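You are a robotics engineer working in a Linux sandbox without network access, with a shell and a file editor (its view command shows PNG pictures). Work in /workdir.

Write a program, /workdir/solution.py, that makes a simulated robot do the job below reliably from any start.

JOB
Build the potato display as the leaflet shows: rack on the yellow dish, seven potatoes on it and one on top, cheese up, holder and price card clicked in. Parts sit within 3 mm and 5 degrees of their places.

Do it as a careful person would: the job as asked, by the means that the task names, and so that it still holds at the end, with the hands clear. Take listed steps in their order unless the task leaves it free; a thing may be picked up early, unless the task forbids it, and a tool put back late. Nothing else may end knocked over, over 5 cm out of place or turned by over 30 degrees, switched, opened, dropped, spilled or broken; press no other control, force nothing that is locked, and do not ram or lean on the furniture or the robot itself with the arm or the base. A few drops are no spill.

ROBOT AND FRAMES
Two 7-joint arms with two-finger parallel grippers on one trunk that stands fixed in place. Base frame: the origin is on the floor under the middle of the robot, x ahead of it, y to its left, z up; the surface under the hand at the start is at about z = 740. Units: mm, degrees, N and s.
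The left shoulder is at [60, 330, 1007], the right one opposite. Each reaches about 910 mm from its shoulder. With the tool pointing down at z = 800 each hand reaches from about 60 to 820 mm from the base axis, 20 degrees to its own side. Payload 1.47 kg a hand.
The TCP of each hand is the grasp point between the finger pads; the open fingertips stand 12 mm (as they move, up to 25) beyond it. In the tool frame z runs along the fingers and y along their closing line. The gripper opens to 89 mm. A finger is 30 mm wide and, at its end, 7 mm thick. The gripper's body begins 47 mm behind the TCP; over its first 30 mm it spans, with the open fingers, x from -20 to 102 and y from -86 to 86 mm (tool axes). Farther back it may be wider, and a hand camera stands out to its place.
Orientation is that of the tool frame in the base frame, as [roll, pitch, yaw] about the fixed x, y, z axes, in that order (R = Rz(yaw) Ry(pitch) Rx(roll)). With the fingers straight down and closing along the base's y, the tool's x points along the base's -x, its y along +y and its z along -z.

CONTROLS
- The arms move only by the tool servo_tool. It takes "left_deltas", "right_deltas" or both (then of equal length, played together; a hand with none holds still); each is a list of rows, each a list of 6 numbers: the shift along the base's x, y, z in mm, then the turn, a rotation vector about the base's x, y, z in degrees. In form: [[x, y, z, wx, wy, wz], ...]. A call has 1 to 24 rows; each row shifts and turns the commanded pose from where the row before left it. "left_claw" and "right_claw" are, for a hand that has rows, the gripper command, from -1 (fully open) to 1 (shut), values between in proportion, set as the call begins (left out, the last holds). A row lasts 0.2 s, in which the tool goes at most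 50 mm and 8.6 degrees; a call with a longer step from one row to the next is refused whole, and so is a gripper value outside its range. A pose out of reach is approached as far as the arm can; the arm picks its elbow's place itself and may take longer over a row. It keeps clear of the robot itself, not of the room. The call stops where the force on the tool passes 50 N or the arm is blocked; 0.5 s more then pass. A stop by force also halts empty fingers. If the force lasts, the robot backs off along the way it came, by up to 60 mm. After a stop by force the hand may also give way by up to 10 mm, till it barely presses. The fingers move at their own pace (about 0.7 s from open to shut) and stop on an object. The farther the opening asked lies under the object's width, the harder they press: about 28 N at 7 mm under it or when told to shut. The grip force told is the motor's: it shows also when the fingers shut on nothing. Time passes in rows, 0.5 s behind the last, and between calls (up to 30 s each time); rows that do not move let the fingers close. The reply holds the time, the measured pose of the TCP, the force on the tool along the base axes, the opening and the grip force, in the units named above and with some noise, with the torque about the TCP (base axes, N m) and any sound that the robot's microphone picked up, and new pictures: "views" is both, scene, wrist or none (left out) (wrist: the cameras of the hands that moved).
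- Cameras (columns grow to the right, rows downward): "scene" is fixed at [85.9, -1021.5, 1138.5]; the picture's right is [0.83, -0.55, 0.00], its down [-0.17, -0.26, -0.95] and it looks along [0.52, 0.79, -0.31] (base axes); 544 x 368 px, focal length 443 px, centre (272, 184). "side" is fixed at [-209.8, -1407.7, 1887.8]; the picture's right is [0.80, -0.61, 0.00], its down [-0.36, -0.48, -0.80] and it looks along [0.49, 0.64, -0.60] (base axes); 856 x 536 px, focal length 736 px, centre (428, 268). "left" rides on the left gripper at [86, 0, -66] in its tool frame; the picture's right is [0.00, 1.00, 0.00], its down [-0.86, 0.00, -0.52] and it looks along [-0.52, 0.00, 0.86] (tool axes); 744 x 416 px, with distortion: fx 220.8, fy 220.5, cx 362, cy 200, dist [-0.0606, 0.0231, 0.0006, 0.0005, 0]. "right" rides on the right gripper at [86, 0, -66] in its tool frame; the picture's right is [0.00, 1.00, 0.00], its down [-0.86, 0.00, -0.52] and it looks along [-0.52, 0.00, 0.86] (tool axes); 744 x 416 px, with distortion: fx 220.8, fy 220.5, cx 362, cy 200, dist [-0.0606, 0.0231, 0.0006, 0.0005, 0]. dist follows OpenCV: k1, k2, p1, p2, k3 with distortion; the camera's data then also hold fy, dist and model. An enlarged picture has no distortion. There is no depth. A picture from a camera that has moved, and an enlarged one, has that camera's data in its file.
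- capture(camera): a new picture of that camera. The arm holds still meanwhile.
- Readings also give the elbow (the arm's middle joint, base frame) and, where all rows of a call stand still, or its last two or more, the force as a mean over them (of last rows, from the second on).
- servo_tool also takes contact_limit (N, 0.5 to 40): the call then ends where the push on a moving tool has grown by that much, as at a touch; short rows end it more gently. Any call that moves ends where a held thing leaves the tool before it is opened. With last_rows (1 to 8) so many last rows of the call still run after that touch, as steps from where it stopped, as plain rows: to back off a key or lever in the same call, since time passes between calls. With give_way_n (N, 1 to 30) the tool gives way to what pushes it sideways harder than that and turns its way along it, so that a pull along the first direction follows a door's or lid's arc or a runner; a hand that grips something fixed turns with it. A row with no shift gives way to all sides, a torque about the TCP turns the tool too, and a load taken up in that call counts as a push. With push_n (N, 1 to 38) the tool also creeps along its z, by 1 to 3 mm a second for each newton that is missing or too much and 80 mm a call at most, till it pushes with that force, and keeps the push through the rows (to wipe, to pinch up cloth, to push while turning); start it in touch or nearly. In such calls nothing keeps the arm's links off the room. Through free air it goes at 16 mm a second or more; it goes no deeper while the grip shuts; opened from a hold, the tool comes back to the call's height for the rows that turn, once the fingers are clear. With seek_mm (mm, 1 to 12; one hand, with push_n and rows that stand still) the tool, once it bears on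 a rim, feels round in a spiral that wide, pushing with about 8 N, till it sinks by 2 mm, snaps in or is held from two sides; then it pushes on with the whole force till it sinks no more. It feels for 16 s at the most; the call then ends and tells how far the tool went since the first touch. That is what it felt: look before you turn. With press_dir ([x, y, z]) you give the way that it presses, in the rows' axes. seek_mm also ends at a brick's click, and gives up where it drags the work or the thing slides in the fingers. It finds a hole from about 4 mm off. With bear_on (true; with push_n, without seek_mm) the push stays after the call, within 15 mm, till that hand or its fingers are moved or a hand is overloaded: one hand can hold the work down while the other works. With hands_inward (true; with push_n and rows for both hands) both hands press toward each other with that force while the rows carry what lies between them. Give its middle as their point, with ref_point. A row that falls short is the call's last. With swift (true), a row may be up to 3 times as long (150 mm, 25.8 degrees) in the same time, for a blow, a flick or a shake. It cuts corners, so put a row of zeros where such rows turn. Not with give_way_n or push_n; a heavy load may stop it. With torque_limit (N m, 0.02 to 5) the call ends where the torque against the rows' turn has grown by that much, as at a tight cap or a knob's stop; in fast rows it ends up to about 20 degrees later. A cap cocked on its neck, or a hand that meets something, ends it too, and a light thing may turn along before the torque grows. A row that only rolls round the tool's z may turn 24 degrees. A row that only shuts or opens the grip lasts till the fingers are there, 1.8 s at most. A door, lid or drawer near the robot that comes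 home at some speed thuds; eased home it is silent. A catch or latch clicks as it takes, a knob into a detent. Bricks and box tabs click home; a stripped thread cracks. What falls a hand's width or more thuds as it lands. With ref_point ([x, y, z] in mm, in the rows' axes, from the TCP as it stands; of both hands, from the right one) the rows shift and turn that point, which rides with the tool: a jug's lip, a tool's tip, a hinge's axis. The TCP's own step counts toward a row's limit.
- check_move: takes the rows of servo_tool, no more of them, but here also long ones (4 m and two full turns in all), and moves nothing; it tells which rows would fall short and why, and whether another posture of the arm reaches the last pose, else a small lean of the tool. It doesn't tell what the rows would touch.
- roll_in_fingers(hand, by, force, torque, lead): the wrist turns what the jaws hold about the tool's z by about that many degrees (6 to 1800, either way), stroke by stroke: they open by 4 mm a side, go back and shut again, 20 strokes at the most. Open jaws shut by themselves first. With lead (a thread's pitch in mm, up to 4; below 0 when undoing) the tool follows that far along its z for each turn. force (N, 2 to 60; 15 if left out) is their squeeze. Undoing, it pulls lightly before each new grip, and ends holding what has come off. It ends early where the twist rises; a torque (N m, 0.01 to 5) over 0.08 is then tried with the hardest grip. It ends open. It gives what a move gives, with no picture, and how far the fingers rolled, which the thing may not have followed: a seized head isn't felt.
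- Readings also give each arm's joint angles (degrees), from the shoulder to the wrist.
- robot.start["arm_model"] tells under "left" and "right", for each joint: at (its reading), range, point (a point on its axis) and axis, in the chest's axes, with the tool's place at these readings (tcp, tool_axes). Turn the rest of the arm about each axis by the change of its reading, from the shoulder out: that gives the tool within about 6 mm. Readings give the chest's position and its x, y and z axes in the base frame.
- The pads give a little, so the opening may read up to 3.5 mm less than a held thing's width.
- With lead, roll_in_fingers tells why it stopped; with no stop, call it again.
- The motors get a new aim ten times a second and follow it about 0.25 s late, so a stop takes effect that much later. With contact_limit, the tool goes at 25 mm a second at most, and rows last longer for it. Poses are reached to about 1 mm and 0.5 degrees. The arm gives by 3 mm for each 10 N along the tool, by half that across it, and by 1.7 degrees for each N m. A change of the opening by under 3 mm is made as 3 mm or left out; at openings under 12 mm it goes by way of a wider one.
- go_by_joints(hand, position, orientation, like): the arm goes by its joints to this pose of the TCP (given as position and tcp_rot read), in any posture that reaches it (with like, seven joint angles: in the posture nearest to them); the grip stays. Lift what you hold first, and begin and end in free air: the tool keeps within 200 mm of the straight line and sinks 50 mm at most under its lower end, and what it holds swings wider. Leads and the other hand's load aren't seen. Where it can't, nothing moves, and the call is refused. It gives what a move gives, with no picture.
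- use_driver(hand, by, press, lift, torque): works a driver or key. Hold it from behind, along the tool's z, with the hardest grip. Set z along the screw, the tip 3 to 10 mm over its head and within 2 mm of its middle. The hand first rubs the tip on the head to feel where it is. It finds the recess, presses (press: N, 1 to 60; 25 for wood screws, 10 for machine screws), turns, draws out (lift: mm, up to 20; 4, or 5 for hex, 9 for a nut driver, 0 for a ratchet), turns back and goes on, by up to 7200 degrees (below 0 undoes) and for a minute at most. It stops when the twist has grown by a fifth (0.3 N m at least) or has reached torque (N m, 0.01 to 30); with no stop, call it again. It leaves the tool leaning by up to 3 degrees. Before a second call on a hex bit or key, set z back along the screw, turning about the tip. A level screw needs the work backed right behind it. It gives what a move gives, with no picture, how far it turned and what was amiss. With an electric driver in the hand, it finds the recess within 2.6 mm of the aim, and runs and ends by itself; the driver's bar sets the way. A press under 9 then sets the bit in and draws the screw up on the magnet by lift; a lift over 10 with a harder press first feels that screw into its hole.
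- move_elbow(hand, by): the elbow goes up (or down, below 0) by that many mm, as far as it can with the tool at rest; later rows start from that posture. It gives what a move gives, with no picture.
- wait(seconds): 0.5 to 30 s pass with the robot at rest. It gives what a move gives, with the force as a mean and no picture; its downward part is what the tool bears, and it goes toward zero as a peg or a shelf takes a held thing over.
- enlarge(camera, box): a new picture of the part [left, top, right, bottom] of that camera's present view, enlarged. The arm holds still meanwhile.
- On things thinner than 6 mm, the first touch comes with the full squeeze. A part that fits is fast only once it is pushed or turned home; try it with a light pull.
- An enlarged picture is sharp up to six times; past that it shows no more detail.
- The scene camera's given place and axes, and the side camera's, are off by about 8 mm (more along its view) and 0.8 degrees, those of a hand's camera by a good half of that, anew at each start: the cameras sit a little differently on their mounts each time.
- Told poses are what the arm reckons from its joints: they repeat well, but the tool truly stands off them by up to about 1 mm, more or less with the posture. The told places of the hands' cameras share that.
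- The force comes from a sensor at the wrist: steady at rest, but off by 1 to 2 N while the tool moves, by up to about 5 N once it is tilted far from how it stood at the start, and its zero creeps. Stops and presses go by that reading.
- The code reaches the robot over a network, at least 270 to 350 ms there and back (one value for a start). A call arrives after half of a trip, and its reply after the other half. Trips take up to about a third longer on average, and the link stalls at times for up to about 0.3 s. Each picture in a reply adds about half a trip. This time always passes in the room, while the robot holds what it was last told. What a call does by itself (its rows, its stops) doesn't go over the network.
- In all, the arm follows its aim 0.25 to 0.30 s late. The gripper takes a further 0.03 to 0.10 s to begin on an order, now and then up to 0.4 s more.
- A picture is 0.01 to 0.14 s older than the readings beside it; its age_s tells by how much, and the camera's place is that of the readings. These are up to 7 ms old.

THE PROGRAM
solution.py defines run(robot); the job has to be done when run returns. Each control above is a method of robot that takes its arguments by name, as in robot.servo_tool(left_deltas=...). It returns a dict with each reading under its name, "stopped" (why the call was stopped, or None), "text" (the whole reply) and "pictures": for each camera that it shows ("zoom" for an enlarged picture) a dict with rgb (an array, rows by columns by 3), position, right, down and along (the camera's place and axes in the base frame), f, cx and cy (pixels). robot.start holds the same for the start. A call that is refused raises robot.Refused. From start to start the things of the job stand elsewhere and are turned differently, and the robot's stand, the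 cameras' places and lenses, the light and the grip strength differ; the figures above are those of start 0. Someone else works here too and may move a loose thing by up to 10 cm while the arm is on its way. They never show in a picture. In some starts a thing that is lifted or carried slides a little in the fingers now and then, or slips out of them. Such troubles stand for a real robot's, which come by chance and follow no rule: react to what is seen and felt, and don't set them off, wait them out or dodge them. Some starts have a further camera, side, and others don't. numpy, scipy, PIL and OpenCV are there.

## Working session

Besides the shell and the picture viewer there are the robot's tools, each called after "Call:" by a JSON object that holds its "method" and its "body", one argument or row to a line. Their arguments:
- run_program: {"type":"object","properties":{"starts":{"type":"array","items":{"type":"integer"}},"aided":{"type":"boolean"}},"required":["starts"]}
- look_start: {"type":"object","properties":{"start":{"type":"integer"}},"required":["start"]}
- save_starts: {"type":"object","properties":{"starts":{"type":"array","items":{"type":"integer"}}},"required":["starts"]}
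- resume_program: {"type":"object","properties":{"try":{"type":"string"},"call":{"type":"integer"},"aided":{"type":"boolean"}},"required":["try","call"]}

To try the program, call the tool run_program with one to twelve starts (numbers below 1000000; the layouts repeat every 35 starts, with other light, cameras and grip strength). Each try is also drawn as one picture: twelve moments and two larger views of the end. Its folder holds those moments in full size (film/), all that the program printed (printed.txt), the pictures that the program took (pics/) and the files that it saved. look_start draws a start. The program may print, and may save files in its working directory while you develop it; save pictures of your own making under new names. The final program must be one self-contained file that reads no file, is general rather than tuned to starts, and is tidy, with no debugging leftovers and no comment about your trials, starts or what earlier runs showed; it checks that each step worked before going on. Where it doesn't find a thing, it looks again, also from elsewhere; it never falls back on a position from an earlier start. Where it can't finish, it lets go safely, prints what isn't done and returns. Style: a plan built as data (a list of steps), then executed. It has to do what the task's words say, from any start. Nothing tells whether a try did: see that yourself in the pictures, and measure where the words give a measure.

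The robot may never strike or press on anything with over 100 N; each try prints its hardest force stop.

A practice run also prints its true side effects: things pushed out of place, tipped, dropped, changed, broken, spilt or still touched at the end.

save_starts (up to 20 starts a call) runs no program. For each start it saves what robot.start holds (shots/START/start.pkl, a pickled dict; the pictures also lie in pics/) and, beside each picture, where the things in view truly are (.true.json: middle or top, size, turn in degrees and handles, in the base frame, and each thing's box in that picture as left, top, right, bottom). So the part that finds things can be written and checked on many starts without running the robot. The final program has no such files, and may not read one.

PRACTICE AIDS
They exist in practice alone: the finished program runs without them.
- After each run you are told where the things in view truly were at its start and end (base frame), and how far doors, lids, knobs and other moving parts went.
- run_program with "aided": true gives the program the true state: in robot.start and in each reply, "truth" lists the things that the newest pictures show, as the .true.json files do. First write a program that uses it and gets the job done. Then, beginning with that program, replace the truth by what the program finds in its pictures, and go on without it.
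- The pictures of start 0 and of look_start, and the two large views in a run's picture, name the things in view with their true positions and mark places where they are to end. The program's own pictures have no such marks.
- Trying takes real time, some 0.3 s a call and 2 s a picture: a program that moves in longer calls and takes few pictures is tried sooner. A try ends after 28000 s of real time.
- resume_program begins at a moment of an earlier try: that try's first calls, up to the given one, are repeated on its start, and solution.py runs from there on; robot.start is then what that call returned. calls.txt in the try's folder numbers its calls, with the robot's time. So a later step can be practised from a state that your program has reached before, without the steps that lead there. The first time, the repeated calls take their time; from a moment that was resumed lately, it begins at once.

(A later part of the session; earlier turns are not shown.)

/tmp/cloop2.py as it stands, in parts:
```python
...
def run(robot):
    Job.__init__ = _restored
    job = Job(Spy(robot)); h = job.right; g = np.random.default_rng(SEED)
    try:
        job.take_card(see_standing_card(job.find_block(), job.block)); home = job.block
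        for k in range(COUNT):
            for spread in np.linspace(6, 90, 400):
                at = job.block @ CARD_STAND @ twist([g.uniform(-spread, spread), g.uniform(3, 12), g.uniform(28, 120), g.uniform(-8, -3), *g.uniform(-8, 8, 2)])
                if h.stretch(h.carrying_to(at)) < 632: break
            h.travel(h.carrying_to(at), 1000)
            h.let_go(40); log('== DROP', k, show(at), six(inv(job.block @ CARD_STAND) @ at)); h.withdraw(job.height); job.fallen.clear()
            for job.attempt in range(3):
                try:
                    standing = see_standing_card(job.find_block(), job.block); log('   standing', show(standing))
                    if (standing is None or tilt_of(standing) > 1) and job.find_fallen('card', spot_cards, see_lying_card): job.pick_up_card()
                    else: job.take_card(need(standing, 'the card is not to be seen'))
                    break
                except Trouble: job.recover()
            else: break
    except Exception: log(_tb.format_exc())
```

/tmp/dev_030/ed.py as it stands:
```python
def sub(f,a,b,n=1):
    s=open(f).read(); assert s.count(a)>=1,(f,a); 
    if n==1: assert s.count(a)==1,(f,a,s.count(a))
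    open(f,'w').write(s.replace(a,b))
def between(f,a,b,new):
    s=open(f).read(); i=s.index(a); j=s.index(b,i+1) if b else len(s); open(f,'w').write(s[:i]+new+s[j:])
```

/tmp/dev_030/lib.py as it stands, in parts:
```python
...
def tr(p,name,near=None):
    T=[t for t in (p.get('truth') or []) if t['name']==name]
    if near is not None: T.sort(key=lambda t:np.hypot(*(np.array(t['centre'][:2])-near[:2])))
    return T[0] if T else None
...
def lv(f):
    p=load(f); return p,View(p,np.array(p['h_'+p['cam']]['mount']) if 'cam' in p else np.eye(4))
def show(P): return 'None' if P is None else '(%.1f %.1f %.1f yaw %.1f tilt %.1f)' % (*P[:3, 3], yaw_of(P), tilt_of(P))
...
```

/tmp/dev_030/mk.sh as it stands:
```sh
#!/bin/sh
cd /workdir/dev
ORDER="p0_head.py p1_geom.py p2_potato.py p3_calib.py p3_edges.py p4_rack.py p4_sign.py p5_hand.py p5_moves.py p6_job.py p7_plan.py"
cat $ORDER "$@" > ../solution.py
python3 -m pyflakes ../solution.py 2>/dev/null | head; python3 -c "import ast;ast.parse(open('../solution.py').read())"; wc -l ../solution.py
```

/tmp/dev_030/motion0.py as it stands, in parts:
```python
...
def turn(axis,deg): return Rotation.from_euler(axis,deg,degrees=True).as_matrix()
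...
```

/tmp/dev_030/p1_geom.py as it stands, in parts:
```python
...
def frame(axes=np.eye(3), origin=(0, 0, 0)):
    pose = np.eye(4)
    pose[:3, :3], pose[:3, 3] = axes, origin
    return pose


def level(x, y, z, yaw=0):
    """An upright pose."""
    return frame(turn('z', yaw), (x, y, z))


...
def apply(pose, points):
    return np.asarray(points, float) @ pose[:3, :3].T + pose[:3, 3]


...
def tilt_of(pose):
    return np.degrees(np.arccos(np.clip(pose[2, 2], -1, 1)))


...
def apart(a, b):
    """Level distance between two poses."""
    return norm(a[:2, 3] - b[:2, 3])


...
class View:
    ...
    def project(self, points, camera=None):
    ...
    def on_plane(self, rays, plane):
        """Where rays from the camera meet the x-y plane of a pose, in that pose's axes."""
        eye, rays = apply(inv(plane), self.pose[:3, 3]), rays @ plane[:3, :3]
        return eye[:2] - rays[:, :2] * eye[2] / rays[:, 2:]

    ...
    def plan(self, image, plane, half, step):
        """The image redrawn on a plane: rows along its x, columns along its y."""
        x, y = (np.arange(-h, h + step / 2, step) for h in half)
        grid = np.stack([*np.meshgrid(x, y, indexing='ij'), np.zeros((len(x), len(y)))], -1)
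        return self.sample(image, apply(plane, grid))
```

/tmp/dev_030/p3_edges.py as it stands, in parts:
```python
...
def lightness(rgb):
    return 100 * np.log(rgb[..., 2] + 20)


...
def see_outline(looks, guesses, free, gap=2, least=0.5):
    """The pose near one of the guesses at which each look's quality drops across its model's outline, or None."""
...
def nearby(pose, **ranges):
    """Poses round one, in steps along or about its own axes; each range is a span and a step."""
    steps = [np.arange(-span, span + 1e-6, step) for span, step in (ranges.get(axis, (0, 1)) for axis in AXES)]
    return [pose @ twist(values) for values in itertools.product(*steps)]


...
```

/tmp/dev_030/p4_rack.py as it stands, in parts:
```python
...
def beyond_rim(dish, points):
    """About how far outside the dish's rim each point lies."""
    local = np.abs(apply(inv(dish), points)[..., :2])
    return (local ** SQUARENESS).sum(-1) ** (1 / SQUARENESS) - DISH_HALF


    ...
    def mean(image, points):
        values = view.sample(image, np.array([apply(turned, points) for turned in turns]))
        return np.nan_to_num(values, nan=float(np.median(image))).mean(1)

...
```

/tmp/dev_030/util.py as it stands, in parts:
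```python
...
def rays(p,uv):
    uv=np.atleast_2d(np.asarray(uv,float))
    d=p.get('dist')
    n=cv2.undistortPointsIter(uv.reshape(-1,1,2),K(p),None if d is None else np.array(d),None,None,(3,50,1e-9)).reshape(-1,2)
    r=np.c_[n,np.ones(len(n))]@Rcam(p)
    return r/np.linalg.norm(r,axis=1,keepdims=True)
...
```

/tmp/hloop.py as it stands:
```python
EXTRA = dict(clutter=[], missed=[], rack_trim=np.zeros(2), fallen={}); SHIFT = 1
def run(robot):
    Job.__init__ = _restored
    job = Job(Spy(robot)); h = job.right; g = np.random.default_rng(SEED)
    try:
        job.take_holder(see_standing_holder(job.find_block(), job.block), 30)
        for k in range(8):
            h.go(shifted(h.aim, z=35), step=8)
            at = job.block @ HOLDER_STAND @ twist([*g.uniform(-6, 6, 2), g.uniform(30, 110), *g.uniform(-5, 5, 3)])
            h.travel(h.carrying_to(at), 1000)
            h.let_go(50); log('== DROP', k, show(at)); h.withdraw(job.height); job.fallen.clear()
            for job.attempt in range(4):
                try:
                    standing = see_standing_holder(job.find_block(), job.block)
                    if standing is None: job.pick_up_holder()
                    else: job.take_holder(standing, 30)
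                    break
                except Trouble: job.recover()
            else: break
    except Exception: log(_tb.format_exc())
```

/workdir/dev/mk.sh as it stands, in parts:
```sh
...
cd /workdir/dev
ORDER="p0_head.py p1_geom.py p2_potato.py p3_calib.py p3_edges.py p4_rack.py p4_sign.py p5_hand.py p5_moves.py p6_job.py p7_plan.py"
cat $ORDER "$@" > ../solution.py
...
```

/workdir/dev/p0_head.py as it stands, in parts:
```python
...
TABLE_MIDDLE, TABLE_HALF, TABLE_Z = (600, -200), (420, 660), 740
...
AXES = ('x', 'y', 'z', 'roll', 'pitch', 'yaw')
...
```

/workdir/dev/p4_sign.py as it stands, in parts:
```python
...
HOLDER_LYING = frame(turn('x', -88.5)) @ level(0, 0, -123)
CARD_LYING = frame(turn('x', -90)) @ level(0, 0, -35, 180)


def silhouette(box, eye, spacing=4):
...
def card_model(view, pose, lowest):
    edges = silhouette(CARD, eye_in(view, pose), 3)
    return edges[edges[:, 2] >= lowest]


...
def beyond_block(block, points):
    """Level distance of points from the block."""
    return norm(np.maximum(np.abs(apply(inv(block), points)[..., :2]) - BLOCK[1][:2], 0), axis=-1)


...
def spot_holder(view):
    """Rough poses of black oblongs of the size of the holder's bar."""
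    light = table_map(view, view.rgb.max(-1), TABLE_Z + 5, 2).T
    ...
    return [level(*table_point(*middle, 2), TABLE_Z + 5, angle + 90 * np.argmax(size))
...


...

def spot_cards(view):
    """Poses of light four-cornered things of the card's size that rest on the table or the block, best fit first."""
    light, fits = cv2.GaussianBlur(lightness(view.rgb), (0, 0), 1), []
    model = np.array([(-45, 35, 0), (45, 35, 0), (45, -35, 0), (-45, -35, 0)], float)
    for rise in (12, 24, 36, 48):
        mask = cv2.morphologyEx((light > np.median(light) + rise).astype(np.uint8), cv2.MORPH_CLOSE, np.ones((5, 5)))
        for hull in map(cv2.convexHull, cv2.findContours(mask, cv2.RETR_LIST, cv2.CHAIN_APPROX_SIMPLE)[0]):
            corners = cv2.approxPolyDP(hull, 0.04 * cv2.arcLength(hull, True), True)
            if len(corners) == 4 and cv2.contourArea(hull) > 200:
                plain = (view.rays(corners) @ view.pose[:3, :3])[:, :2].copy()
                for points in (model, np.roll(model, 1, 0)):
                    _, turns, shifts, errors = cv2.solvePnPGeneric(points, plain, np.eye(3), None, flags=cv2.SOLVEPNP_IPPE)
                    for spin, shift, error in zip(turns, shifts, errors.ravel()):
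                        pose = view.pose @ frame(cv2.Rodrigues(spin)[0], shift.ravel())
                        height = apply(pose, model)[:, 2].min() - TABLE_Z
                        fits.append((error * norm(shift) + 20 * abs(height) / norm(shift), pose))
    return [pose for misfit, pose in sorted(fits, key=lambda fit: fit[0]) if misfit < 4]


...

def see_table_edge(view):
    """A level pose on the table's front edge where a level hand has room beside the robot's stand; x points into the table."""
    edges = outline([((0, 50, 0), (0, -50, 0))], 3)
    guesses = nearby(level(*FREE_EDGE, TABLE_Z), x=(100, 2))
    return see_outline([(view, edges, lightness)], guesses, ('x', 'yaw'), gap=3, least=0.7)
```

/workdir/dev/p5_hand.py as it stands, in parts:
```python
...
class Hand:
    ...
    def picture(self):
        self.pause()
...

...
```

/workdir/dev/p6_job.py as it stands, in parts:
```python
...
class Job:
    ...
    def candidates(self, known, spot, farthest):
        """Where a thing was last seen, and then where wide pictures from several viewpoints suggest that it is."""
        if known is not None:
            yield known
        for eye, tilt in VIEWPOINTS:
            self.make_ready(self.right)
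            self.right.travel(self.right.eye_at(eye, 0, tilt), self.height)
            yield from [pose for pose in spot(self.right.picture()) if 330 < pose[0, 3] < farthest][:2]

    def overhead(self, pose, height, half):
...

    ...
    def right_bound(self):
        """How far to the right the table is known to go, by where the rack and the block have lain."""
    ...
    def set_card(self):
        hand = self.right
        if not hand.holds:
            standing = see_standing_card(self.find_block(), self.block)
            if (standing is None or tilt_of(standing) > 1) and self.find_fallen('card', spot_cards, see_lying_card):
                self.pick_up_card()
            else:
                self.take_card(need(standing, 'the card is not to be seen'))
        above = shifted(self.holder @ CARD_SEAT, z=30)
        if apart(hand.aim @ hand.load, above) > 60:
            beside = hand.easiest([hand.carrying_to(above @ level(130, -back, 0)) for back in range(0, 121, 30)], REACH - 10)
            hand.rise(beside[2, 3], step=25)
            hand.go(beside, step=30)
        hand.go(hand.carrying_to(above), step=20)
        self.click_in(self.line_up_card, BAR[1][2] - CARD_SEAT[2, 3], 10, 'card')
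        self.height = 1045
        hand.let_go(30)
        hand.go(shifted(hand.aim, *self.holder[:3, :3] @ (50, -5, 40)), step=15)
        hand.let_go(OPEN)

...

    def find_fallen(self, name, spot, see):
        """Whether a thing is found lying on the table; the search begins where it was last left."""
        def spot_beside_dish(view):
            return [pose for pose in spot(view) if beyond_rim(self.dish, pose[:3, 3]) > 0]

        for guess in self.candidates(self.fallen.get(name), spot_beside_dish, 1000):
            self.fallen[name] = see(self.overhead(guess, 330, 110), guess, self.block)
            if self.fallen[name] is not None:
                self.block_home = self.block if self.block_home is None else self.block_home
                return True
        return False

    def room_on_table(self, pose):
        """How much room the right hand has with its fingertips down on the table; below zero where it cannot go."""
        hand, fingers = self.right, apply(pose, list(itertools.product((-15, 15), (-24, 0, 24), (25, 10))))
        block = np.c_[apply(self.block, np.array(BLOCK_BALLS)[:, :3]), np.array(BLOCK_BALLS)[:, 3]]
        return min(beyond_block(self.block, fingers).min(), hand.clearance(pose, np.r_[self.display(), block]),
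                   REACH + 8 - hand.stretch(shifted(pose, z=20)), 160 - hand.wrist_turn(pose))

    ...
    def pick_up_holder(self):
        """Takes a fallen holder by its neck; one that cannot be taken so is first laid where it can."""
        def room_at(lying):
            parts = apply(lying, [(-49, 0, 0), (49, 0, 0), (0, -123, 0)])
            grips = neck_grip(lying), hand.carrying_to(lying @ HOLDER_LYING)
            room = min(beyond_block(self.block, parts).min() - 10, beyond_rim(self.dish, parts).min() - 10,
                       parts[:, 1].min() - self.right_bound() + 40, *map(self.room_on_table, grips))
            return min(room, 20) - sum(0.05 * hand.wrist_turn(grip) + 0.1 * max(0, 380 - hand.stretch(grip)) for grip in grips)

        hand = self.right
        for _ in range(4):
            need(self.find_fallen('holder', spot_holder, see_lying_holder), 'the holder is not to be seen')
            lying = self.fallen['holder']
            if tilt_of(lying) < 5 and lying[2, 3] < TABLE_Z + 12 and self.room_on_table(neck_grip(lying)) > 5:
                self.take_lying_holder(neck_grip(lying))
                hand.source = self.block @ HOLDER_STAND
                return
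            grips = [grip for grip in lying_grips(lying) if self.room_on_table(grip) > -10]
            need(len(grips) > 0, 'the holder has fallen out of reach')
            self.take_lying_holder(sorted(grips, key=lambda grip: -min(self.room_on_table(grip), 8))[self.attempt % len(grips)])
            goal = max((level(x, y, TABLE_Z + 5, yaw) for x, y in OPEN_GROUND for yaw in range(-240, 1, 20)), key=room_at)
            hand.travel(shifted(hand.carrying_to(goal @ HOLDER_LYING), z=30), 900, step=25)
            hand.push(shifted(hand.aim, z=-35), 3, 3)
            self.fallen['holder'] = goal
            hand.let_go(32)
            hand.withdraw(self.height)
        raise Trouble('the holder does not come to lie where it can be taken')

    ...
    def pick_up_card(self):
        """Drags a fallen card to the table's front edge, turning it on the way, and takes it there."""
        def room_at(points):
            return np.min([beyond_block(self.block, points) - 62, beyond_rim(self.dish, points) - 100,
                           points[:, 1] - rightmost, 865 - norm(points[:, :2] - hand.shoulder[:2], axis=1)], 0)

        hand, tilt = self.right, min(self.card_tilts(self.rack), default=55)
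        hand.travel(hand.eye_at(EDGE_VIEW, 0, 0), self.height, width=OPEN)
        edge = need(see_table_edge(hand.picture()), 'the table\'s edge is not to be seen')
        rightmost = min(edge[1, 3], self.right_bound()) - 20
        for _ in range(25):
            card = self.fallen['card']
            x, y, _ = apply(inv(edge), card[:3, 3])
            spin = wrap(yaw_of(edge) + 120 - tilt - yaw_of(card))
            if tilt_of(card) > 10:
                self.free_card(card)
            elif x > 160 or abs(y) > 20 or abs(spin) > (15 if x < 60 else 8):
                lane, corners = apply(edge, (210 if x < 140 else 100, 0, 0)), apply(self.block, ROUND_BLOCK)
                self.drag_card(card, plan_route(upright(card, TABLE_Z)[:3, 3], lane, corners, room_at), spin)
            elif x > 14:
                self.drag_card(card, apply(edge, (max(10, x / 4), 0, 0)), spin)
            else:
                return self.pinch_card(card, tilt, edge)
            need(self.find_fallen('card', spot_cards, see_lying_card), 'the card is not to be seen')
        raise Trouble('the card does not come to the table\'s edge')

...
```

```bash
cd /workdir/runs/042_start70; cut -c1-150 log.txt | grep -v "see_outline\|joints\|DRAG to\|table_edge" | awk '/see_lying_card/{n++; if (n>4) next} /==|block/{n=0} {print}'
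```

```text
    001_findblock_rz see_block (664.0 -536.6 768.0 yaw -104.2 tilt 0.0) 0.93 T(663 -538 754 yaw -104 tilt 0)
== DROP 0 (653.5 -592.1 778.5 yaw -108.5 tilt 3.9) [-1.1, 3.4, 32.5, -3.0, 2.4, -4.2]
    003_findblock_rz see_block (664.2 -536.4 768.0 yaw -104.3 tilt 0.0) 0.77 T(664 -538 754 yaw -104 tilt 0)
   standing None
    005_findfallen_rz see_lying_card (701.3 -606.8 756.0 yaw -104.0 tilt 24.7) 1.00 T(701 -608 755 yaw -104 tilt 114)
    007_findblock_rz see_block (645.3 -530.4 768.0 yaw -99.5 tilt 0.0) 0.88 T(644 -531 754 yaw -99 tilt 0)
    008_findfallen_rz see_lying_card (703.8 -608.7 742.1 yaw -103.1 tilt 0.3) 1.00 T(703 -610 741 yaw -103 tilt 90)
    009_findfallen_rz see_lying_card (711.4 -673.5 741.9 yaw -102.3 tilt 0.3) 1.00 T(711 -675 741 yaw -102 tilt 90)
    010_findfallen_rz see_lying_card (653.6 -704.6 741.8 yaw -106.2 tilt 0.5) 1.00 T(653 -706 741 yaw -106 tilt 90)
    011_findfallen_rz see_lying_card (568.9 -687.9 741.8 yaw -108.8 tilt 0.3) 1.00 T(568 -689 741 yaw -109 tilt 90)
== DROP 1 (646.2 -591.1 794.9 yaw -107.2 tilt 6.9) [2.3, 10.8, 48.9, -3.5, 6.0, -7.7]
    021_findblock_rz see_block (642.6 -529.3 768.0 yaw -100.6 tilt 0.0) 0.76 T(642 -531 754 yaw -100 tilt 0)
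   standing None
    023_findfallen_rz see_lying_card (687.9 -595.0 758.1 yaw -125.0 tilt 19.0) 1.00 T(688 -596 757 yaw 56 tilt 107)
    025_findblock_rz see_block (623.3 -524.4 768.0 yaw -95.5 tilt 0.0) 0.80 T(623 -526 754 yaw -95 tilt 0)
    026_findfallen_rz see_lying_card (686.8 -592.4 756.5 yaw -127.1 tilt 15.9) 1.00 T(687 -593 755 yaw 54 tilt 103)
    027_findblock_rz see_block (602.8 -520.9 768.0 yaw -90.1 tilt 0.0) 0.80 T(602 -522 754 yaw -90 tilt 0)
    028_findfallen_rz see_lying_card (685.6 -592.3 742.5 yaw -126.6 tilt 0.5) 1.00 T(686 -593 741 yaw 53 tilt 90)
    029_findfallen_rz see_lying_card (692.0 -652.4 742.0 yaw -164.9 tilt 0.4) 1.00 T(692 -653 741 yaw 15 tilt 90)
    030_findfallen_rz see_lying_card (632.0 -681.7 742.1 yaw -167.3 tilt 0.4) 1.00 T(632 -683 741 yaw 13 tilt 90)
    031_findfallen_rz see_lying_card (565.5 -686.0 741.8 yaw 159.9 tilt 0.3) 1.00 T(565 -687 741 yaw -20 tilt 90)
== DROP 2 (605.7 -580.9 820.3 yaw -92.9 tilt 7.5) [2.5, 3.0, 74.3, -5.8, -4.7, -2.8]
    039_findblock_rz see_block (602.7 -521.2 768.0 yaw -90.0 tilt 0.0) 0.90 T(602 -522 754 yaw -90 tilt 0)
   standing (602.7 -581.1 746.0 yaw -90.1 tilt 0.0)
== DROP 3 (608.5 -582.3 787.7 yaw -85.2 tilt 4.6) [3.7, 5.8, 41.7, -4.5, -0.8, 4.8]
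    041_findblock_rz see_block (602.9 -521.5 768.0 yaw -90.2 tilt 0.0) 0.78 T(602 -523 754 yaw -90 tilt 0)
   standing None
    043_findfallen_rz see_lying_card (656.0 -584.4 756.6 yaw -93.3 tilt 23.7) 1.00 T(656 -585 756 yaw -93 tilt 113)
    045_findblock_rz see_block (578.7 -523.1 768.0 yaw -91.6 tilt 0.0) 0.84 T(578 -524 754 yaw -92 tilt 0)
    046_findfallen_rz see_lying_card (658.8 -586.1 741.9 yaw -90.1 tilt 0.4) 1.00 T(659 -587 741 yaw -90 tilt 90)
    047_findfallen_rz see_lying_card (668.0 -665.8 742.1 yaw -129.2 tilt 0.1) 1.00 T(668 -667 741 yaw -129 tilt 90)
    048_findfallen_rz see_lying_card (619.6 -686.9 742.0 yaw -158.8 tilt 0.4) 1.00 T(619 -688 741 yaw -159 tilt 90)
    049_findfallen_rz see_lying_card (564.5 -677.9 741.8 yaw 174.7 tilt 0.7) 1.00 T(564 -679 741 yaw 175 tilt 90)
== DROP 4 (583.1 -577.6 847.6 yaw -95.8 tilt 5.5) [-3.2, 5.9, 101.6, -5.5, 0.1, -4.2]
    058_findblock_rz see_block (578.7 -523.0 768.0 yaw -91.7 tilt 0.0) 0.72 T(578 -524 754 yaw -92 tilt 0)
   standing None
    060_findfallen_rz see_lying_card (629.8 -576.4 756.6 yaw -91.4 tilt 24.9) 1.00 T(629 -577 755 yaw 88 tilt 114)
    062_findblock_rz see_block (557.9 -521.8 768.0 yaw -87.3 tilt 0.0) 0.83 T(557 -523 754 yaw -87 tilt 0)
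    063_findfallen_rz see_lying_card (630.4 -577.5 741.7 yaw -88.9 tilt 0.2) 1.00 T(630 -579 741 yaw 91 tilt 90)
    064_findfallen_rz see_lying_card (670.9 -623.4 742.2 yaw -130.5 tilt 0.1) 1.00 T(671 -625 741 yaw 49 tilt 90)
    065_findfallen_rz see_lying_card (649.0 -668.9 742.0 yaw -156.1 tilt 0.1) 1.00 T(649 -670 741 yaw 24 tilt 90)
    066_findfallen_rz see_lying_card (600.3 -691.6 741.9 yaw 179.5 tilt 0.3) 1.00 T(600 -693 741 yaw -1 tilt 90)
== DROP 5 (571.7 -572.9 781.9 yaw -80.1 tilt 4.3) [-5.8, 11.4, 35.9, -3.8, -2.1, 7.2]
    074_findblock_rz see_block (557.8 -521.6 768.0 yaw -87.3 tilt 0.0) 0.87 T(557 -523 754 yaw -87 tilt 0)
   standing None
    ! #753 findfallen 2476s r [622.2, -874.4, 985.0] [-0.8, -0.1, 1.4] 39.9 [-51, 64, 1, 24, 22, 73, -54] right hand out of reach, approached as far a
    ! #756 findfallen 2480s r [622.4, -873.9, 985.3] [-0.7, 0.0, 1.0] 39.9 [-51, 63, 4, 26, 20, 72, -54] right hand out of reach, approached as far as
    ! #759 findfallen 2483s r [623.6, -873.8, 985.3] [-0.9, 0.0, 1.3] 39.9 [-51, 64, 4, 25, 20, 72, -53] right hand out of reach, approached as far as
    076_findblock_rz see_block (558.0 -521.7 768.0 yaw -87.4 tilt 0.0) 0.87 T(557 -523 754 yaw -87 tilt 0)
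   standing None
    078_findfallen_rz see_lying_card (842.3 -87.8 763.8 yaw 86.3 tilt 24.4) 0.62 T(619 -559 741 yaw -85 tilt 90)
    080_findblock_rz see_block (538.8 -536.1 768.0 yaw -84.1 tilt 0.0) 0.87 T(538 -537 754 yaw -84 tilt 0)
    081_findfallen_rz see_lying_card None -1.00 T(619 -559 741 yaw -85 tilt 90)
    ! #804 findfallen 2562s r [620.3, -876.0, 981.4] [-0.6, 0.1, 1.0] 20.1 [-54, 64, 14, 25, 11, 72, -52] right hand out of reach, approached as far a
    ! #807 findfallen 2566s r [620.6, -876.4, 981.0] [-0.9, 0.3, 1.0] 20.1 [-54, 66, 14, 22, 10, 73, -51] right hand out of reach, approached as far a
    ! #810 findfallen 2569s r [620.5, -876.3, 981.0] [-0.8, 0.2, 1.1] 20.1 [-54, 66, 15, 22, 10, 73, -51] right hand out of reach, approached as far a
    083_findblock_rz see_block (539.0 -535.7 768.0 yaw -84.1 tilt 0.0) 0.89 T(538 -537 754 yaw -84 tilt 0)
   standing None
    ! #829 findfallen 2599s r [621.2, -877.9, 977.2] [-0.8, 0.3, 0.7] 88.8 [-57, 65, 28, 27, -4, 70, -48] right hand out of reach, approached as far a
    ! #832 findfallen 2602s r [621.0, -878.1, 977.2] [-0.9, 0.5, 0.8] 88.8 [-56, 66, 28, 24, -3, 71, -49] right hand out of reach, approached as far a
    ! #835 findfallen 2605s r [621.1, -878.1, 977.4] [-0.7, 0.4, 1.0] 88.8 [-56, 66, 28, 24, -4, 71, -49] right hand out of reach, approached as far a
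```

View /workdir/runs/042_start70/075_findfallen_rw.png

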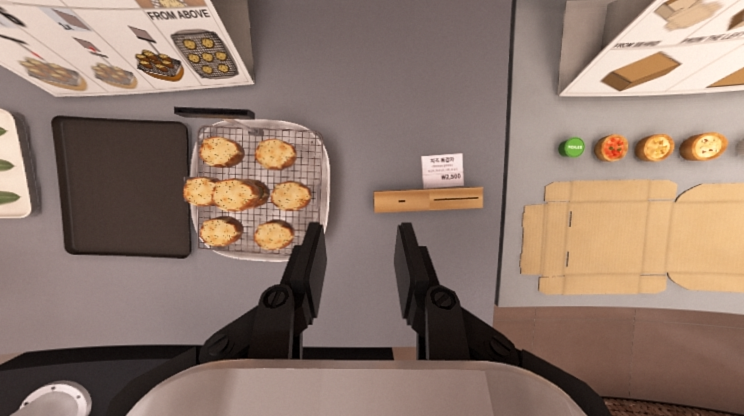

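View /workdir/runs/042_start70/074_findblock_rz.png

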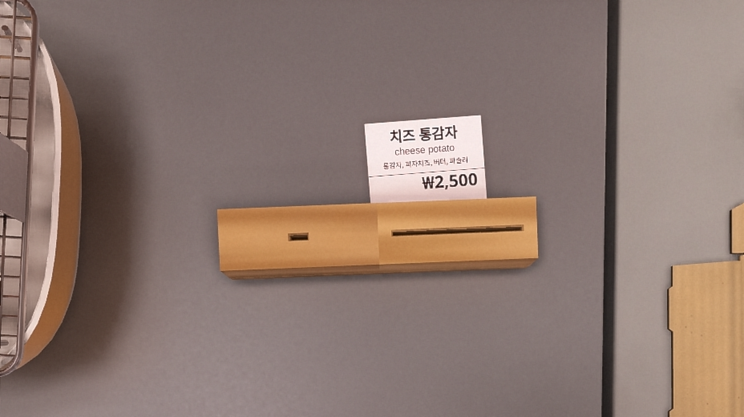

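```bash
cd /workdir/dev; cat lib.py; cat p3_edges.py | sed -n 1,148p
```

```text
import glob as _g, os as _o
for _f in sorted(_g.glob(_o.path.dirname(_o.path.abspath(__file__))+'/p[0-9]*_*.py')): exec(compile(open(_f).read(),_f,'exec'))
from util import load, sheet, truth
from PIL import Image
import time, json, glob, os
np.set_printoptions(suppress=True,linewidth=170,precision=2)
def tr(p,name,near=None):
    T=[t for t in (p.get('truth') or []) if t['name']==name]
    if near is not None: T.sort(key=lambda t:np.hypot(*(np.array(t['centre'][:2])-near[:2])))
    return T[0] if T else None
def tcp_of(p): return frame(Rotation.from_euler('xyz',p['rot'],degrees=True).as_matrix(),p['tcp'])
def draw(view,pts,im=None,col=(0,255,0),k=1):
    if im is None: im=cv2.resize(view.rgb.astype('u1'),None,fx=k,fy=k,interpolation=cv2.INTER_CUBIC)
    for u,v in (view.project(np.reshape(pts,(-1,3)))+0.5)*k-0.5:
        if -5<u<5000 and -5<v<5000: cv2.circle(im,(int(u*16),int(v*16)),14,col,-1,cv2.LINE_AA,4)
    return im
def lv(f):
    p=load(f); return p,View(p,np.array(p['h_'+p['cam']]['mount']) if 'cam' in p else np.eye(4))
def show(P): return 'None' if P is None else '(%.1f %.1f %.1f yaw %.1f tilt %.1f)' % (*P[:3, 3], yaw_of(P), tilt_of(P))
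def brief(t): return None if t is None else (t['centre'], t['yaw'], t['tilt'])
def pics(run,n): return sorted(glob.glob(f'../runs/{run}/*{n}*.json'))
_M={}
def mount9(s):
    """rough mount for run 009 from potato pictures and the truth"""
    if s not in _M:
        S=[]
        for f in pics(f'009_start{s}','pot?_[ad]'):
            p=load(f); v=View(p); T=tcp_of(p); t=tr(p,'cheese potato',T[:3,3])
            if t is None or np.hypot(*(np.array(t['centre'][:2])-T[:2,3]))>8: continue
            c=np.array(t['centre'])+[0,0,21]; P,pts,seen=see_potato(v,any_way_round(level(*c)),30)
            if P is not None: S.append((v,apply(level(*c,t['yaw'])@level(0.6,1.4,0),pts),seen))
        r=least_squares(lambda x:np.r_[np.concatenate([(v.project(X,v.told@twist(x))-u).ravel()/4 for v,X,u in S]),x[3:]*8],np.zeros(6))
        _M[s]=twist(r.x)
    return _M[s]
def l9(s,n):
    p=load(f'../runs/009_start{s}/{n}'); return p,View(p,mount9(s))
def grid(files,out,cols=2,w=744):
    ims=[Image.open(f).convert('RGB') for f in files]
    ims=[i.resize((w,int(i.height*w/i.width))) for i in ims]
    h=max(i.height for i in ims); rows=(len(ims)+cols-1)//cols
    S=Image.new('RGB',(cols*w,rows*h))
    for k,i in enumerate(ims): S.paste(i,((k%cols)*w,(k//cols)*h))
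    S.save(out)


# ---------------------------------------------------------------- fitting outlines to pictures

def outline(segments, spacing):
    """Points along straight segments, each with the direction of its segment."""
    rows = []
    for start, end in np.array(segments, float):
        count = max(1, round(norm(end - start) / spacing))
        rows += [[*(start + (end - start) * (k + 0.5) / count), *(end - start) / norm(end - start)] for k in range(count)]
    return np.array(rows)


def loop(corners):
    return list(zip(corners, np.roll(corners, -1, 0)))


def wire_response(profiles):
    """High where a profile crosses something thin, be it lighter or darker than its ground."""
    ground = np.median(profiles, 1, keepdims=True)
    return gaussian_filter1d(norm(profiles - ground, axis=-1), 2.5, axis=1)


def whiteness(rgb):
    return rgb[..., 2]


def lightness(rgb):
    return 100 * np.log(rgb[..., 2] + 20)


def woodiness(rgb):
    return 200 * (rgb[..., 0] - rgb[..., 2]) / (rgb[..., 0] + rgb[..., 2] + 30)


def greyness(rgb):
    return -woodiness(rgb)


def blackness(rgb):
    return -60 * np.log(np.maximum(rgb.max(-1), 42))


def trace(view, pose, model, response, reach):
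    """Looks across each point of a model for its line; returns those that are found, with pixel and normal."""
    points, along = apply(pose, model[:, :3]), model[:, 3:6] @ pose[:3, :3].T
    across = np.cross(points - view.pose[:3, 3], along)
    across /= norm(across, axis=1, keepdims=True)
    step = max(0.25, reach / 16)
    offsets = np.arange(-16, 17) * step
    strip = points[:, None] + offsets[:, None] * across[:, None]
    profiles = np.mean([view.sample(view.rgb, strip + slide * along[:, None]) for slide in (-2, -1, 0, 1, 2)], 0)
    inside = np.isfinite(profiles).all((1, 2))
    strength = response(np.nan_to_num(profiles))
    best = (strength * np.exp(-0.5 * (offsets / reach) ** 2))[:, 1:-1].argmax(1) + 1
    before, peak, after = (strength[np.arange(len(best)), best + k] for k in (-1, 0, 1))
    offset = offsets[best] + step * np.clip((before - after) / np.minimum(2 * (before + after - 2 * peak), -1e-6), -1, 1)
    found = inside & (peak > 5) & (np.abs(offset) < 1.1 * reach)
    pixels = view.project(points + offset[:, None] * across)
    tangent = view.project(points + offset[:, None] * across + along) - pixels
    normal = tangent[:, ::-1] * (1, -1) / (norm(tangent, axis=1, keepdims=True) + 1e-9)
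    size = np.abs(((view.project(points + across) - view.project(points)) * normal).sum(1)) + 1e-9
    return model[found, :3], pixels[found], (normal / size[:, None])[found], inside.sum()


def fit_outline(looks, pose, reaches, free):
    """Fits a pose to looks (a view, a model and a response each); returns it with the share of the models that agrees."""
    free, share = [AXES.index(axis) for axis in free], 0
    for reach in reaches:
        traces = [(view, *trace(view, pose, model, response, reach)) for view, model, response in looks]

        def moved(change):
            values = np.zeros(6)
            values[free] = change
            return pose @ twist(values)

        def misfit(change):
            trial = moved(change)
            return np.concatenate([((view.project(apply(trial, points)) - pixels) * normal).sum(1)
                                   for view, points, pixels, normal, _ in traces] + [change * 0.05])

        fit = least_squares(misfit, np.zeros(len(free)), loss='cauchy', f_scale=reach / 4, max_nfev=12)
        pose = moved(fit.x)
        share = (np.abs(fit.fun[:-len(free)]) < 0.7).sum() / max(20, sum(t[-1] for t in traces))
    return pose, share


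def drop_of(quality):
    return lambda profiles: -4 * gaussian_filter1d(quality(profiles), 1.5, axis=1, order=1)


def see_outline(looks, guesses, free, gap=2, least=0.5):
    """The pose near one of the guesses at which each look's quality drops across its model's outline, or None."""
    score = 0
    for view, model, quality in looks:
        points = np.array([apply(guess, model[:, :3]) for guess in guesses])
        across = np.cross(points - view.pose[:3, 3], np.array([model[:, 3:] @ guess[:3, :3].T for guess in guesses]))
        across *= gap / norm(across, axis=-1, keepdims=True)
        image = cv2.GaussianBlur(quality(view.rgb), (0, 0), max(0.6, 0.5 * gap * view.scale(points[0].mean(0))))
        score += np.nansum(np.clip(view.sample(image, points - across) - view.sample(image, points + across), -25, 25), 1)
    looks = [(view, model, drop_of(quality)) for view, model, quality in looks]
    start = guesses[score.argmax()]
    pose, share = fit_outline(looks, start, (2 * gap, max(gap, 2), 2, 2), free)
    return pose if share > least and apart(pose, start) < 6 * gap else None


def nearby(pose, **ranges):
    """Poses round one, in steps along or about its own axes; each range is a span and a step."""
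    steps = [np.arange(-span, span + 1e-6, step) for span, step in (ranges.get(axis, (0, 1)) for axis in AXES)]
    return [pose @ twist(values) for values in itertools.product(*steps)]


def peaks(score, count, gap):
    """The highest cells of a map, no two closer than the gap."""
    score, found = np.nan_to_num(score, nan=-np.inf), []
    rows, columns = np.indices(score.shape)
    for _ in range(count):
        row, column = np.unravel_index(score.argmax(), score.shape)
        found.append((score[row, column], row, column))
        score[np.hypot(rows - row, columns - column) < gap] = -np.inf
    return found


def stand_out(image, inner, outer):
    """How far an image's mean under one stencil exceeds its mean under another, for each place."""
    known = np.isfinite(image).astype(np.float32)
    means = []
    for stencil in (inner, outer):
        stencil = stencil.astype(np.float32) / stencil.sum()
        total, cover = (cv2.filter2D(layer, -1, stencil, borderType=cv2.BORDER_CONSTANT)
                        for layer in (np.nan_to_num(image), known))
        means.append(np.where(cover > 0.5, total / np.maximum(cover, 0.5), np.nan))
    return means[0] - means[1]


def stencil_axes(radius, step, yaw=0):
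    x, y = np.mgrid[-(radius // step):radius // step + 1, -(radius // step):radius // step + 1] * step
    cos, sin = np.cos(np.radians(yaw)), np.sin(np.radians(yaw))
    return x * cos + y * sin, y * cos - x * sin


def table_map(view, image, height, step):
    """An image redrawn on a level plane over the work table."""
    return view.plan(image, level(*TABLE_MIDDLE, height), TABLE_HALF, step)


def table_point(row, column, step):
    return np.array(TABLE_MIDDLE) - TABLE_HALF + step * np.array([row, column])
```

```bash
cd /workdir/dev; cat > /tmp/t.py <<'EOF'
from lib import *
p,view=lv('../runs/042_start70/075_findfallen_rw.json')
print([show(P) for P in spot_cards(view)])
light = cv2.GaussianBlur(lightness(view.rgb), (0, 0), 1)
ims=[]
for rise in (12, 24, 36, 48):
    mask = cv2.morphologyEx((light > np.median(light) + rise).astype(np.uint8), cv2.MORPH_CLOSE, np.ones((5, 5)))
    ims.append(cv2.resize(mask[120:240,350:520]*255,None,fx=3,fy=3,interpolation=0))
    for hull in map(cv2.convexHull, cv2.findContours(mask, cv2.RETR_LIST, cv2.CHAIN_APPROX_SIMPLE)[0]):
        c=hull.reshape(-1,2).mean(0)
        if norm(c-(443,170))<20: print(rise, cv2.approxPolyDP(hull, 0.04 * cv2.arcLength(hull, True), True).reshape(-1,2).tolist(), cv2.contourArea(hull))
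Image.fromarray(np.vstack([np.hstack(ims[:2]),np.hstack(ims[2:])])).save('/tmp/m.png')
t=tr(p,'cheese potato price card'); print(t)
print(view.project(apply(level(*t['centre'],t['yaw']),[(-45, 35, 0), (45, 35, 0), (45, -35, 0), (-45, -35, 0)])))
EOF
./py /tmp/t.py
```

```text
['(823.6 -956.3 757.0 yaw 72.4 tilt 66.6)', '(820.0 -948.0 763.3 yaw 72.1 tilt 65.9)', '(826.8 -93.0 804.5 yaw -176.6 tilt 71.4)', '(618.1 -535.0 802.3 yaw -166.9 tilt 60.0)', '(616.8 -532.3 808.2 yaw -167.2 tilt 58.0)', '(834.5 -982.2 735.2 yaw 72.6 tilt 67.9)', '(831.1 -973.2 743.1 yaw 72.4 tilt 67.8)', '(621.2 -538.6 792.4 yaw -166.8 tilt 63.2)', '(626.3 -543.2 779.9 yaw -161.1 tilt 68.5)', '(815.6 -106.3 828.0 yaw -87.0 tilt 51.0)', '(625.1 -537.9 794.1 yaw 170.7 tilt 57.1)', '(625.5 -577.8 685.5 yaw 96.1 tilt 33.3)', '(823.4 -97.4 811.5 yaw -176.2 tilt 72.0)', '(817.3 -104.1 824.2 yaw -87.4 tilt 50.9)', '(623.5 -569.5 705.0 yaw 95.3 tilt 36.5)']
12 [[462, 153], [461, 184], [424, 183], [421, 156]] 1275.0
24 [[462, 154], [461, 182], [424, 182], [422, 156]] 1144.0
36 [[461, 154], [461, 180], [424, 179], [423, 156]] 1016.0
48 [[430, 158], [435, 157], [436, 162], [431, 163]] 34.0
48 [[440, 158], [452, 156], [453, 161], [441, 163]] 83.5
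48 [[461, 155], [460, 172], [425, 177], [423, 157]] 771.5
{'name': 'cheese potato price card', 'centre': [619.0, -559.0, 741.0], 'size': [90.0, 2.0, 70.0], 'yaw': -85.0, 'tilt': 90, 'foot_top_z': [740.0, 742.0]}
[[421.17 156.1 ]
 [461.66 153.06]
 [463.11 184.85]
 [423.1  188.07]]
```

```bash
cd /workdir/dev; cat > /tmp/e.py <<'EOF'
from ed import *
between('p4_sign.py', "def spot_cards(view):", "def see_table_edge(", '''def card_poses(view, hull):
    """Ways that a card may lie to show as a convex outline, each after its misfit: flat, or as its corners tell."""
    middle, size, angle = cv2.minAreaRect(view.on_plane(view.rays(hull), level(0, 0, TABLE_Z + 2)).astype(np.float32))
    yield norm(np.sort(size) - (70, 90)) / 6, level(*middle, TABLE_Z + 2, angle + 90 * np.argmax(size))
    corners = cv2.approxPolyDP(hull, 0.04 * cv2.arcLength(hull, True), True)
    for points in (CARD_CORNERS, np.roll(CARD_CORNERS, 1, 0)) if len(corners) == 4 else ():
        plain = (view.rays(corners) @ view.pose[:3, :3])[:, :2].copy()
        _, turns, shifts, errors = cv2.solvePnPGeneric(points, plain, np.eye(3), None, flags=cv2.SOLVEPNP_IPPE)
        for spin, shift, error in zip(turns, shifts, errors.ravel()):
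            pose = view.pose @ frame(cv2.Rodrigues(spin)[0], shift.ravel())
            yield error * norm(shift) + 20 * abs(apply(pose, points)[:, 2].min() - TABLE_Z) / norm(shift), pose


def may_lie(card, block):
    """Whether a card can rest so: about flat, or leaning on the block."""
    return tilt_of(card) < (55 if beyond_block(block, card[:3, 3]) < 55 else 15)


def spot_cards(view, block):
    """Rough poses of light things of the card's size that rest on the table or the block, best fit first."""
    light, fits = cv2.GaussianBlur(lightness(view.rgb), (0, 0), 1), []
    for rise in (12, 24, 36, 48):
        mask = cv2.morphologyEx((light > np.median(light) + rise).astype(np.uint8), cv2.MORPH_CLOSE, np.ones((5, 5)))
        hulls = map(cv2.convexHull, cv2.findContours(mask, cv2.RETR_LIST, cv2.CHAIN_APPROX_SIMPLE)[0])
        fits += [fit for hull in hulls if cv2.contourArea(hull) > 200 for fit in card_poses(view, hull)]
    return [pose for misfit, pose in sorted(fits, key=lambda fit: fit[0]) if misfit < 4 and may_lie(pose, block)]


def see_lying_card(view, guess, block):
    """The pose of the middle of a fallen card: z leaves its upper face, and y runs toward its title."""
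    for start in [pose @ CARD_LYING for pose in spot_cards(view, block) if apart(pose, guess) < 90][:6]:
        card = see_outline([(view, card_model(view, start, 0), lightness)], nearby(start, x=(4, 4), z=(4, 4)), AXES, least=0.7)
        if card is not None and may_lie(card @ inv(CARD_LYING), block):
            ends = [card @ inv(CARD_LYING) @ level(0, 0, 0, yaw) for yaw in (0, 180)]
            return min(ends, key=lambda end: view.plan(lightness(view.rgb), end @ level(0, 26, 0), (25, 3), 0.5).mean())
    return None


''')
sub('p4_sign.py', "CARD_LYING = frame(turn('x', -90)) @ level(0, 0, -35, 180)\n", "CARD_LYING = frame(turn('x', -90)) @ level(0, 0, -35, 180)\nCARD_CORNERS = np.array([(-45, 35, 0), (45, 35, 0), (45, -35, 0), (-45, -35, 0)], float)\n")
between('p6_job.py', "    def find_fallen(self, name, spot, see):", "    def room_on_table(", '''    def find_fallen(self, name):
        """Whether the holder or the card is found lying on the table; the search begins where it was last left."""
        def spot(view):
            poses = spot_holder(view) if name == 'holder' else spot_cards(view, self.block)
            return [pose for pose in poses if beyond_rim(self.dish, pose[:3, 3]) > 0 and pose[1, 3] > self.right_bound() - 160
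                    and norm(pose[:2, 3] - self.right.shoulder[:2]) < 920]

        see = see_lying_holder if name == 'holder' else see_lying_card
        for guess in self.candidates(self.fallen.get(name), spot, 1000):
            self.fallen[name] = see(self.overhead(guess, 330, 110), guess, self.block)
            if self.fallen[name] is not None:
                self.block_home = self.block if self.block_home is None else self.block_home
                return True
        return False

''')
sub('p6_job.py', "self.find_fallen('card', spot_cards, see_lying_card)", "self.find_fallen('card')", 2)
sub('p6_job.py', "self.find_fallen('holder', spot_holder, see_lying_holder)", "self.find_fallen('holder')")
sub('p6_job.py', "            if tilt_of(card) > 10:\n", "            if tilt_of(card) > 10 and beyond_block(self.block, card[:3, 3]) < 55:\n")
for f in ('/tmp/cloop.py','/tmp/cloop2.py'): sub(f, ", spot_cards, see_lying_card", "")
EOF
./py /tmp/e.py; grep -n "find_fallen" /tmp/hloop.py
cat > /tmp/t.py <<'EOF'
from lib import *
import glob
bad=0;n=0
for f in sorted(glob.glob('../runs/0[34][0-9]_*/*findfallen_r[wz].json')):
    p,view=lv(f); t=tr(p,'cheese potato price card')
    if t is None or t['centre'][2]>775 or 'block' not in p['job']: continue
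    B=np.array(p['job']['block']); D=np.array(p['job']['dish']); T=level(*t['centre'])
    tb=tr(p,'slotted block')
    if tb: B=level(*tb['centre'][:2],768,tb['yaw'])
    if f.endswith('w.json'):
        P=[q for q in spot_cards(view,B) if beyond_rim(D,q[:3,3])>0 and q[1,3]>-830 and 330<q[0,3]<1000]
        k=next((i for i,q in enumerate(P) if apart(q,T)<40),None)
        if k!=0: print(f,k,len(P),[show(q) for q in P[:2]],t['centre'])
    else:
        if norm(view.project(T[:3,3])-view.centre)>1e4: continue
        c=see_lying_card(view,T,B); n+=1
        if c is None or apart(c,T)>4: print(f,show(c),t['centre'],t['yaw'],t['tilt']); bad+=1
print(n,bad)
EOF
time ./py /tmp/t.py
```

```text
../runs/038_start53/288_findfallen_rw.json 1 15 ['(857.2 -158.5 742.0 yaw 72.4 tilt 0.0)', '(788.6 -579.0 742.0 yaw 57.5 tilt 0.0)'] [783.0, -576.0, 741.0]
../runs/042_start70/078_findfallen_rz.json None [619.0, -559.0, 741.0] -85.0 90
../runs/042_start70/081_findfallen_rz.json None [619.0, -559.0, 741.0] -85.0 90
344 2
real	0m26.448s
user	0m25.890s
sys	0m0.793s
```

```bash
cd /workdir/dev; cat > /tmp/e.py <<'EOF'
from ed import *
sub('p6_job.py', """            yield from [pose for pose in spot(self.right.picture()) if 330 < pose[0, 3] < farthest][:2]
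""", """            poses = [pose for pose in spot(self.right.picture()) if 330 < pose[0, 3] < farthest]
            yield from [pose for k, pose in enumerate(poses) if all(apart(pose, other) > 30 for other in poses[:k])][:2]
""")
EOF
./py /tmp/e.py; ./mk.sh dbg.py; cat rep.py; rm -rf /tmp/dev_043; cp -r /workdir/dev /tmp/dev_043; df -h /workdir | tail -1; du -sh ../runs
```

```text
2206 ../solution.py
import sys,glob,re,os
# short report of runs: rep.py 015
for d in sorted(glob.glob('/workdir/runs/%s_*'%sys.argv[1]),key=lambda d:int(d.split('start')[-1])):
    if not os.path.exists(d+'/log.txt'): print(d,'no log'); continue
    L=open(d+'/log.txt').read().split('\n')
    offs=[eval(re.search(r'\[.*\]',l).group()) for l in L if 'OFF' in l and 'True' in l]
    print('==',os.path.basename(d),'acts',sum(l.startswith('ACT') for l in L),'worst off %.1f mm %.1f deg'%(max([(o[0]**2+o[1]**2)**.5 for o in offs]+[0]),max([max(map(abs,o[3:])) for o in offs]+[0])),L[-2][:40])
    n=0
    for l in L:
        m=re.search(r'in hand \w+ (\[.*\])',l)
        big=m and (max(map(abs,eval(m.group(1))[:3]))>3.5 or max(map(abs,eval(m.group(1))[3:]))>3)
        odd='GRIP' in l and not re.search(r'\((0|180), (0|20), 65\)',l)
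        if 'TROUBLE' in l or ('OFF' in l and 'False' in l) or big or odd or ('!' in l and 'snap' not in l) or 'Error' in l:
            n+=1
            if n<=int(sys.argv[2]) if len(sys.argv)>2 else n<=10: print('  ',re.sub(r"'x', ",'',l.strip())[:190])
/dev/vda        252G  8.0G   74G  10% /
6.4G	../runs
```

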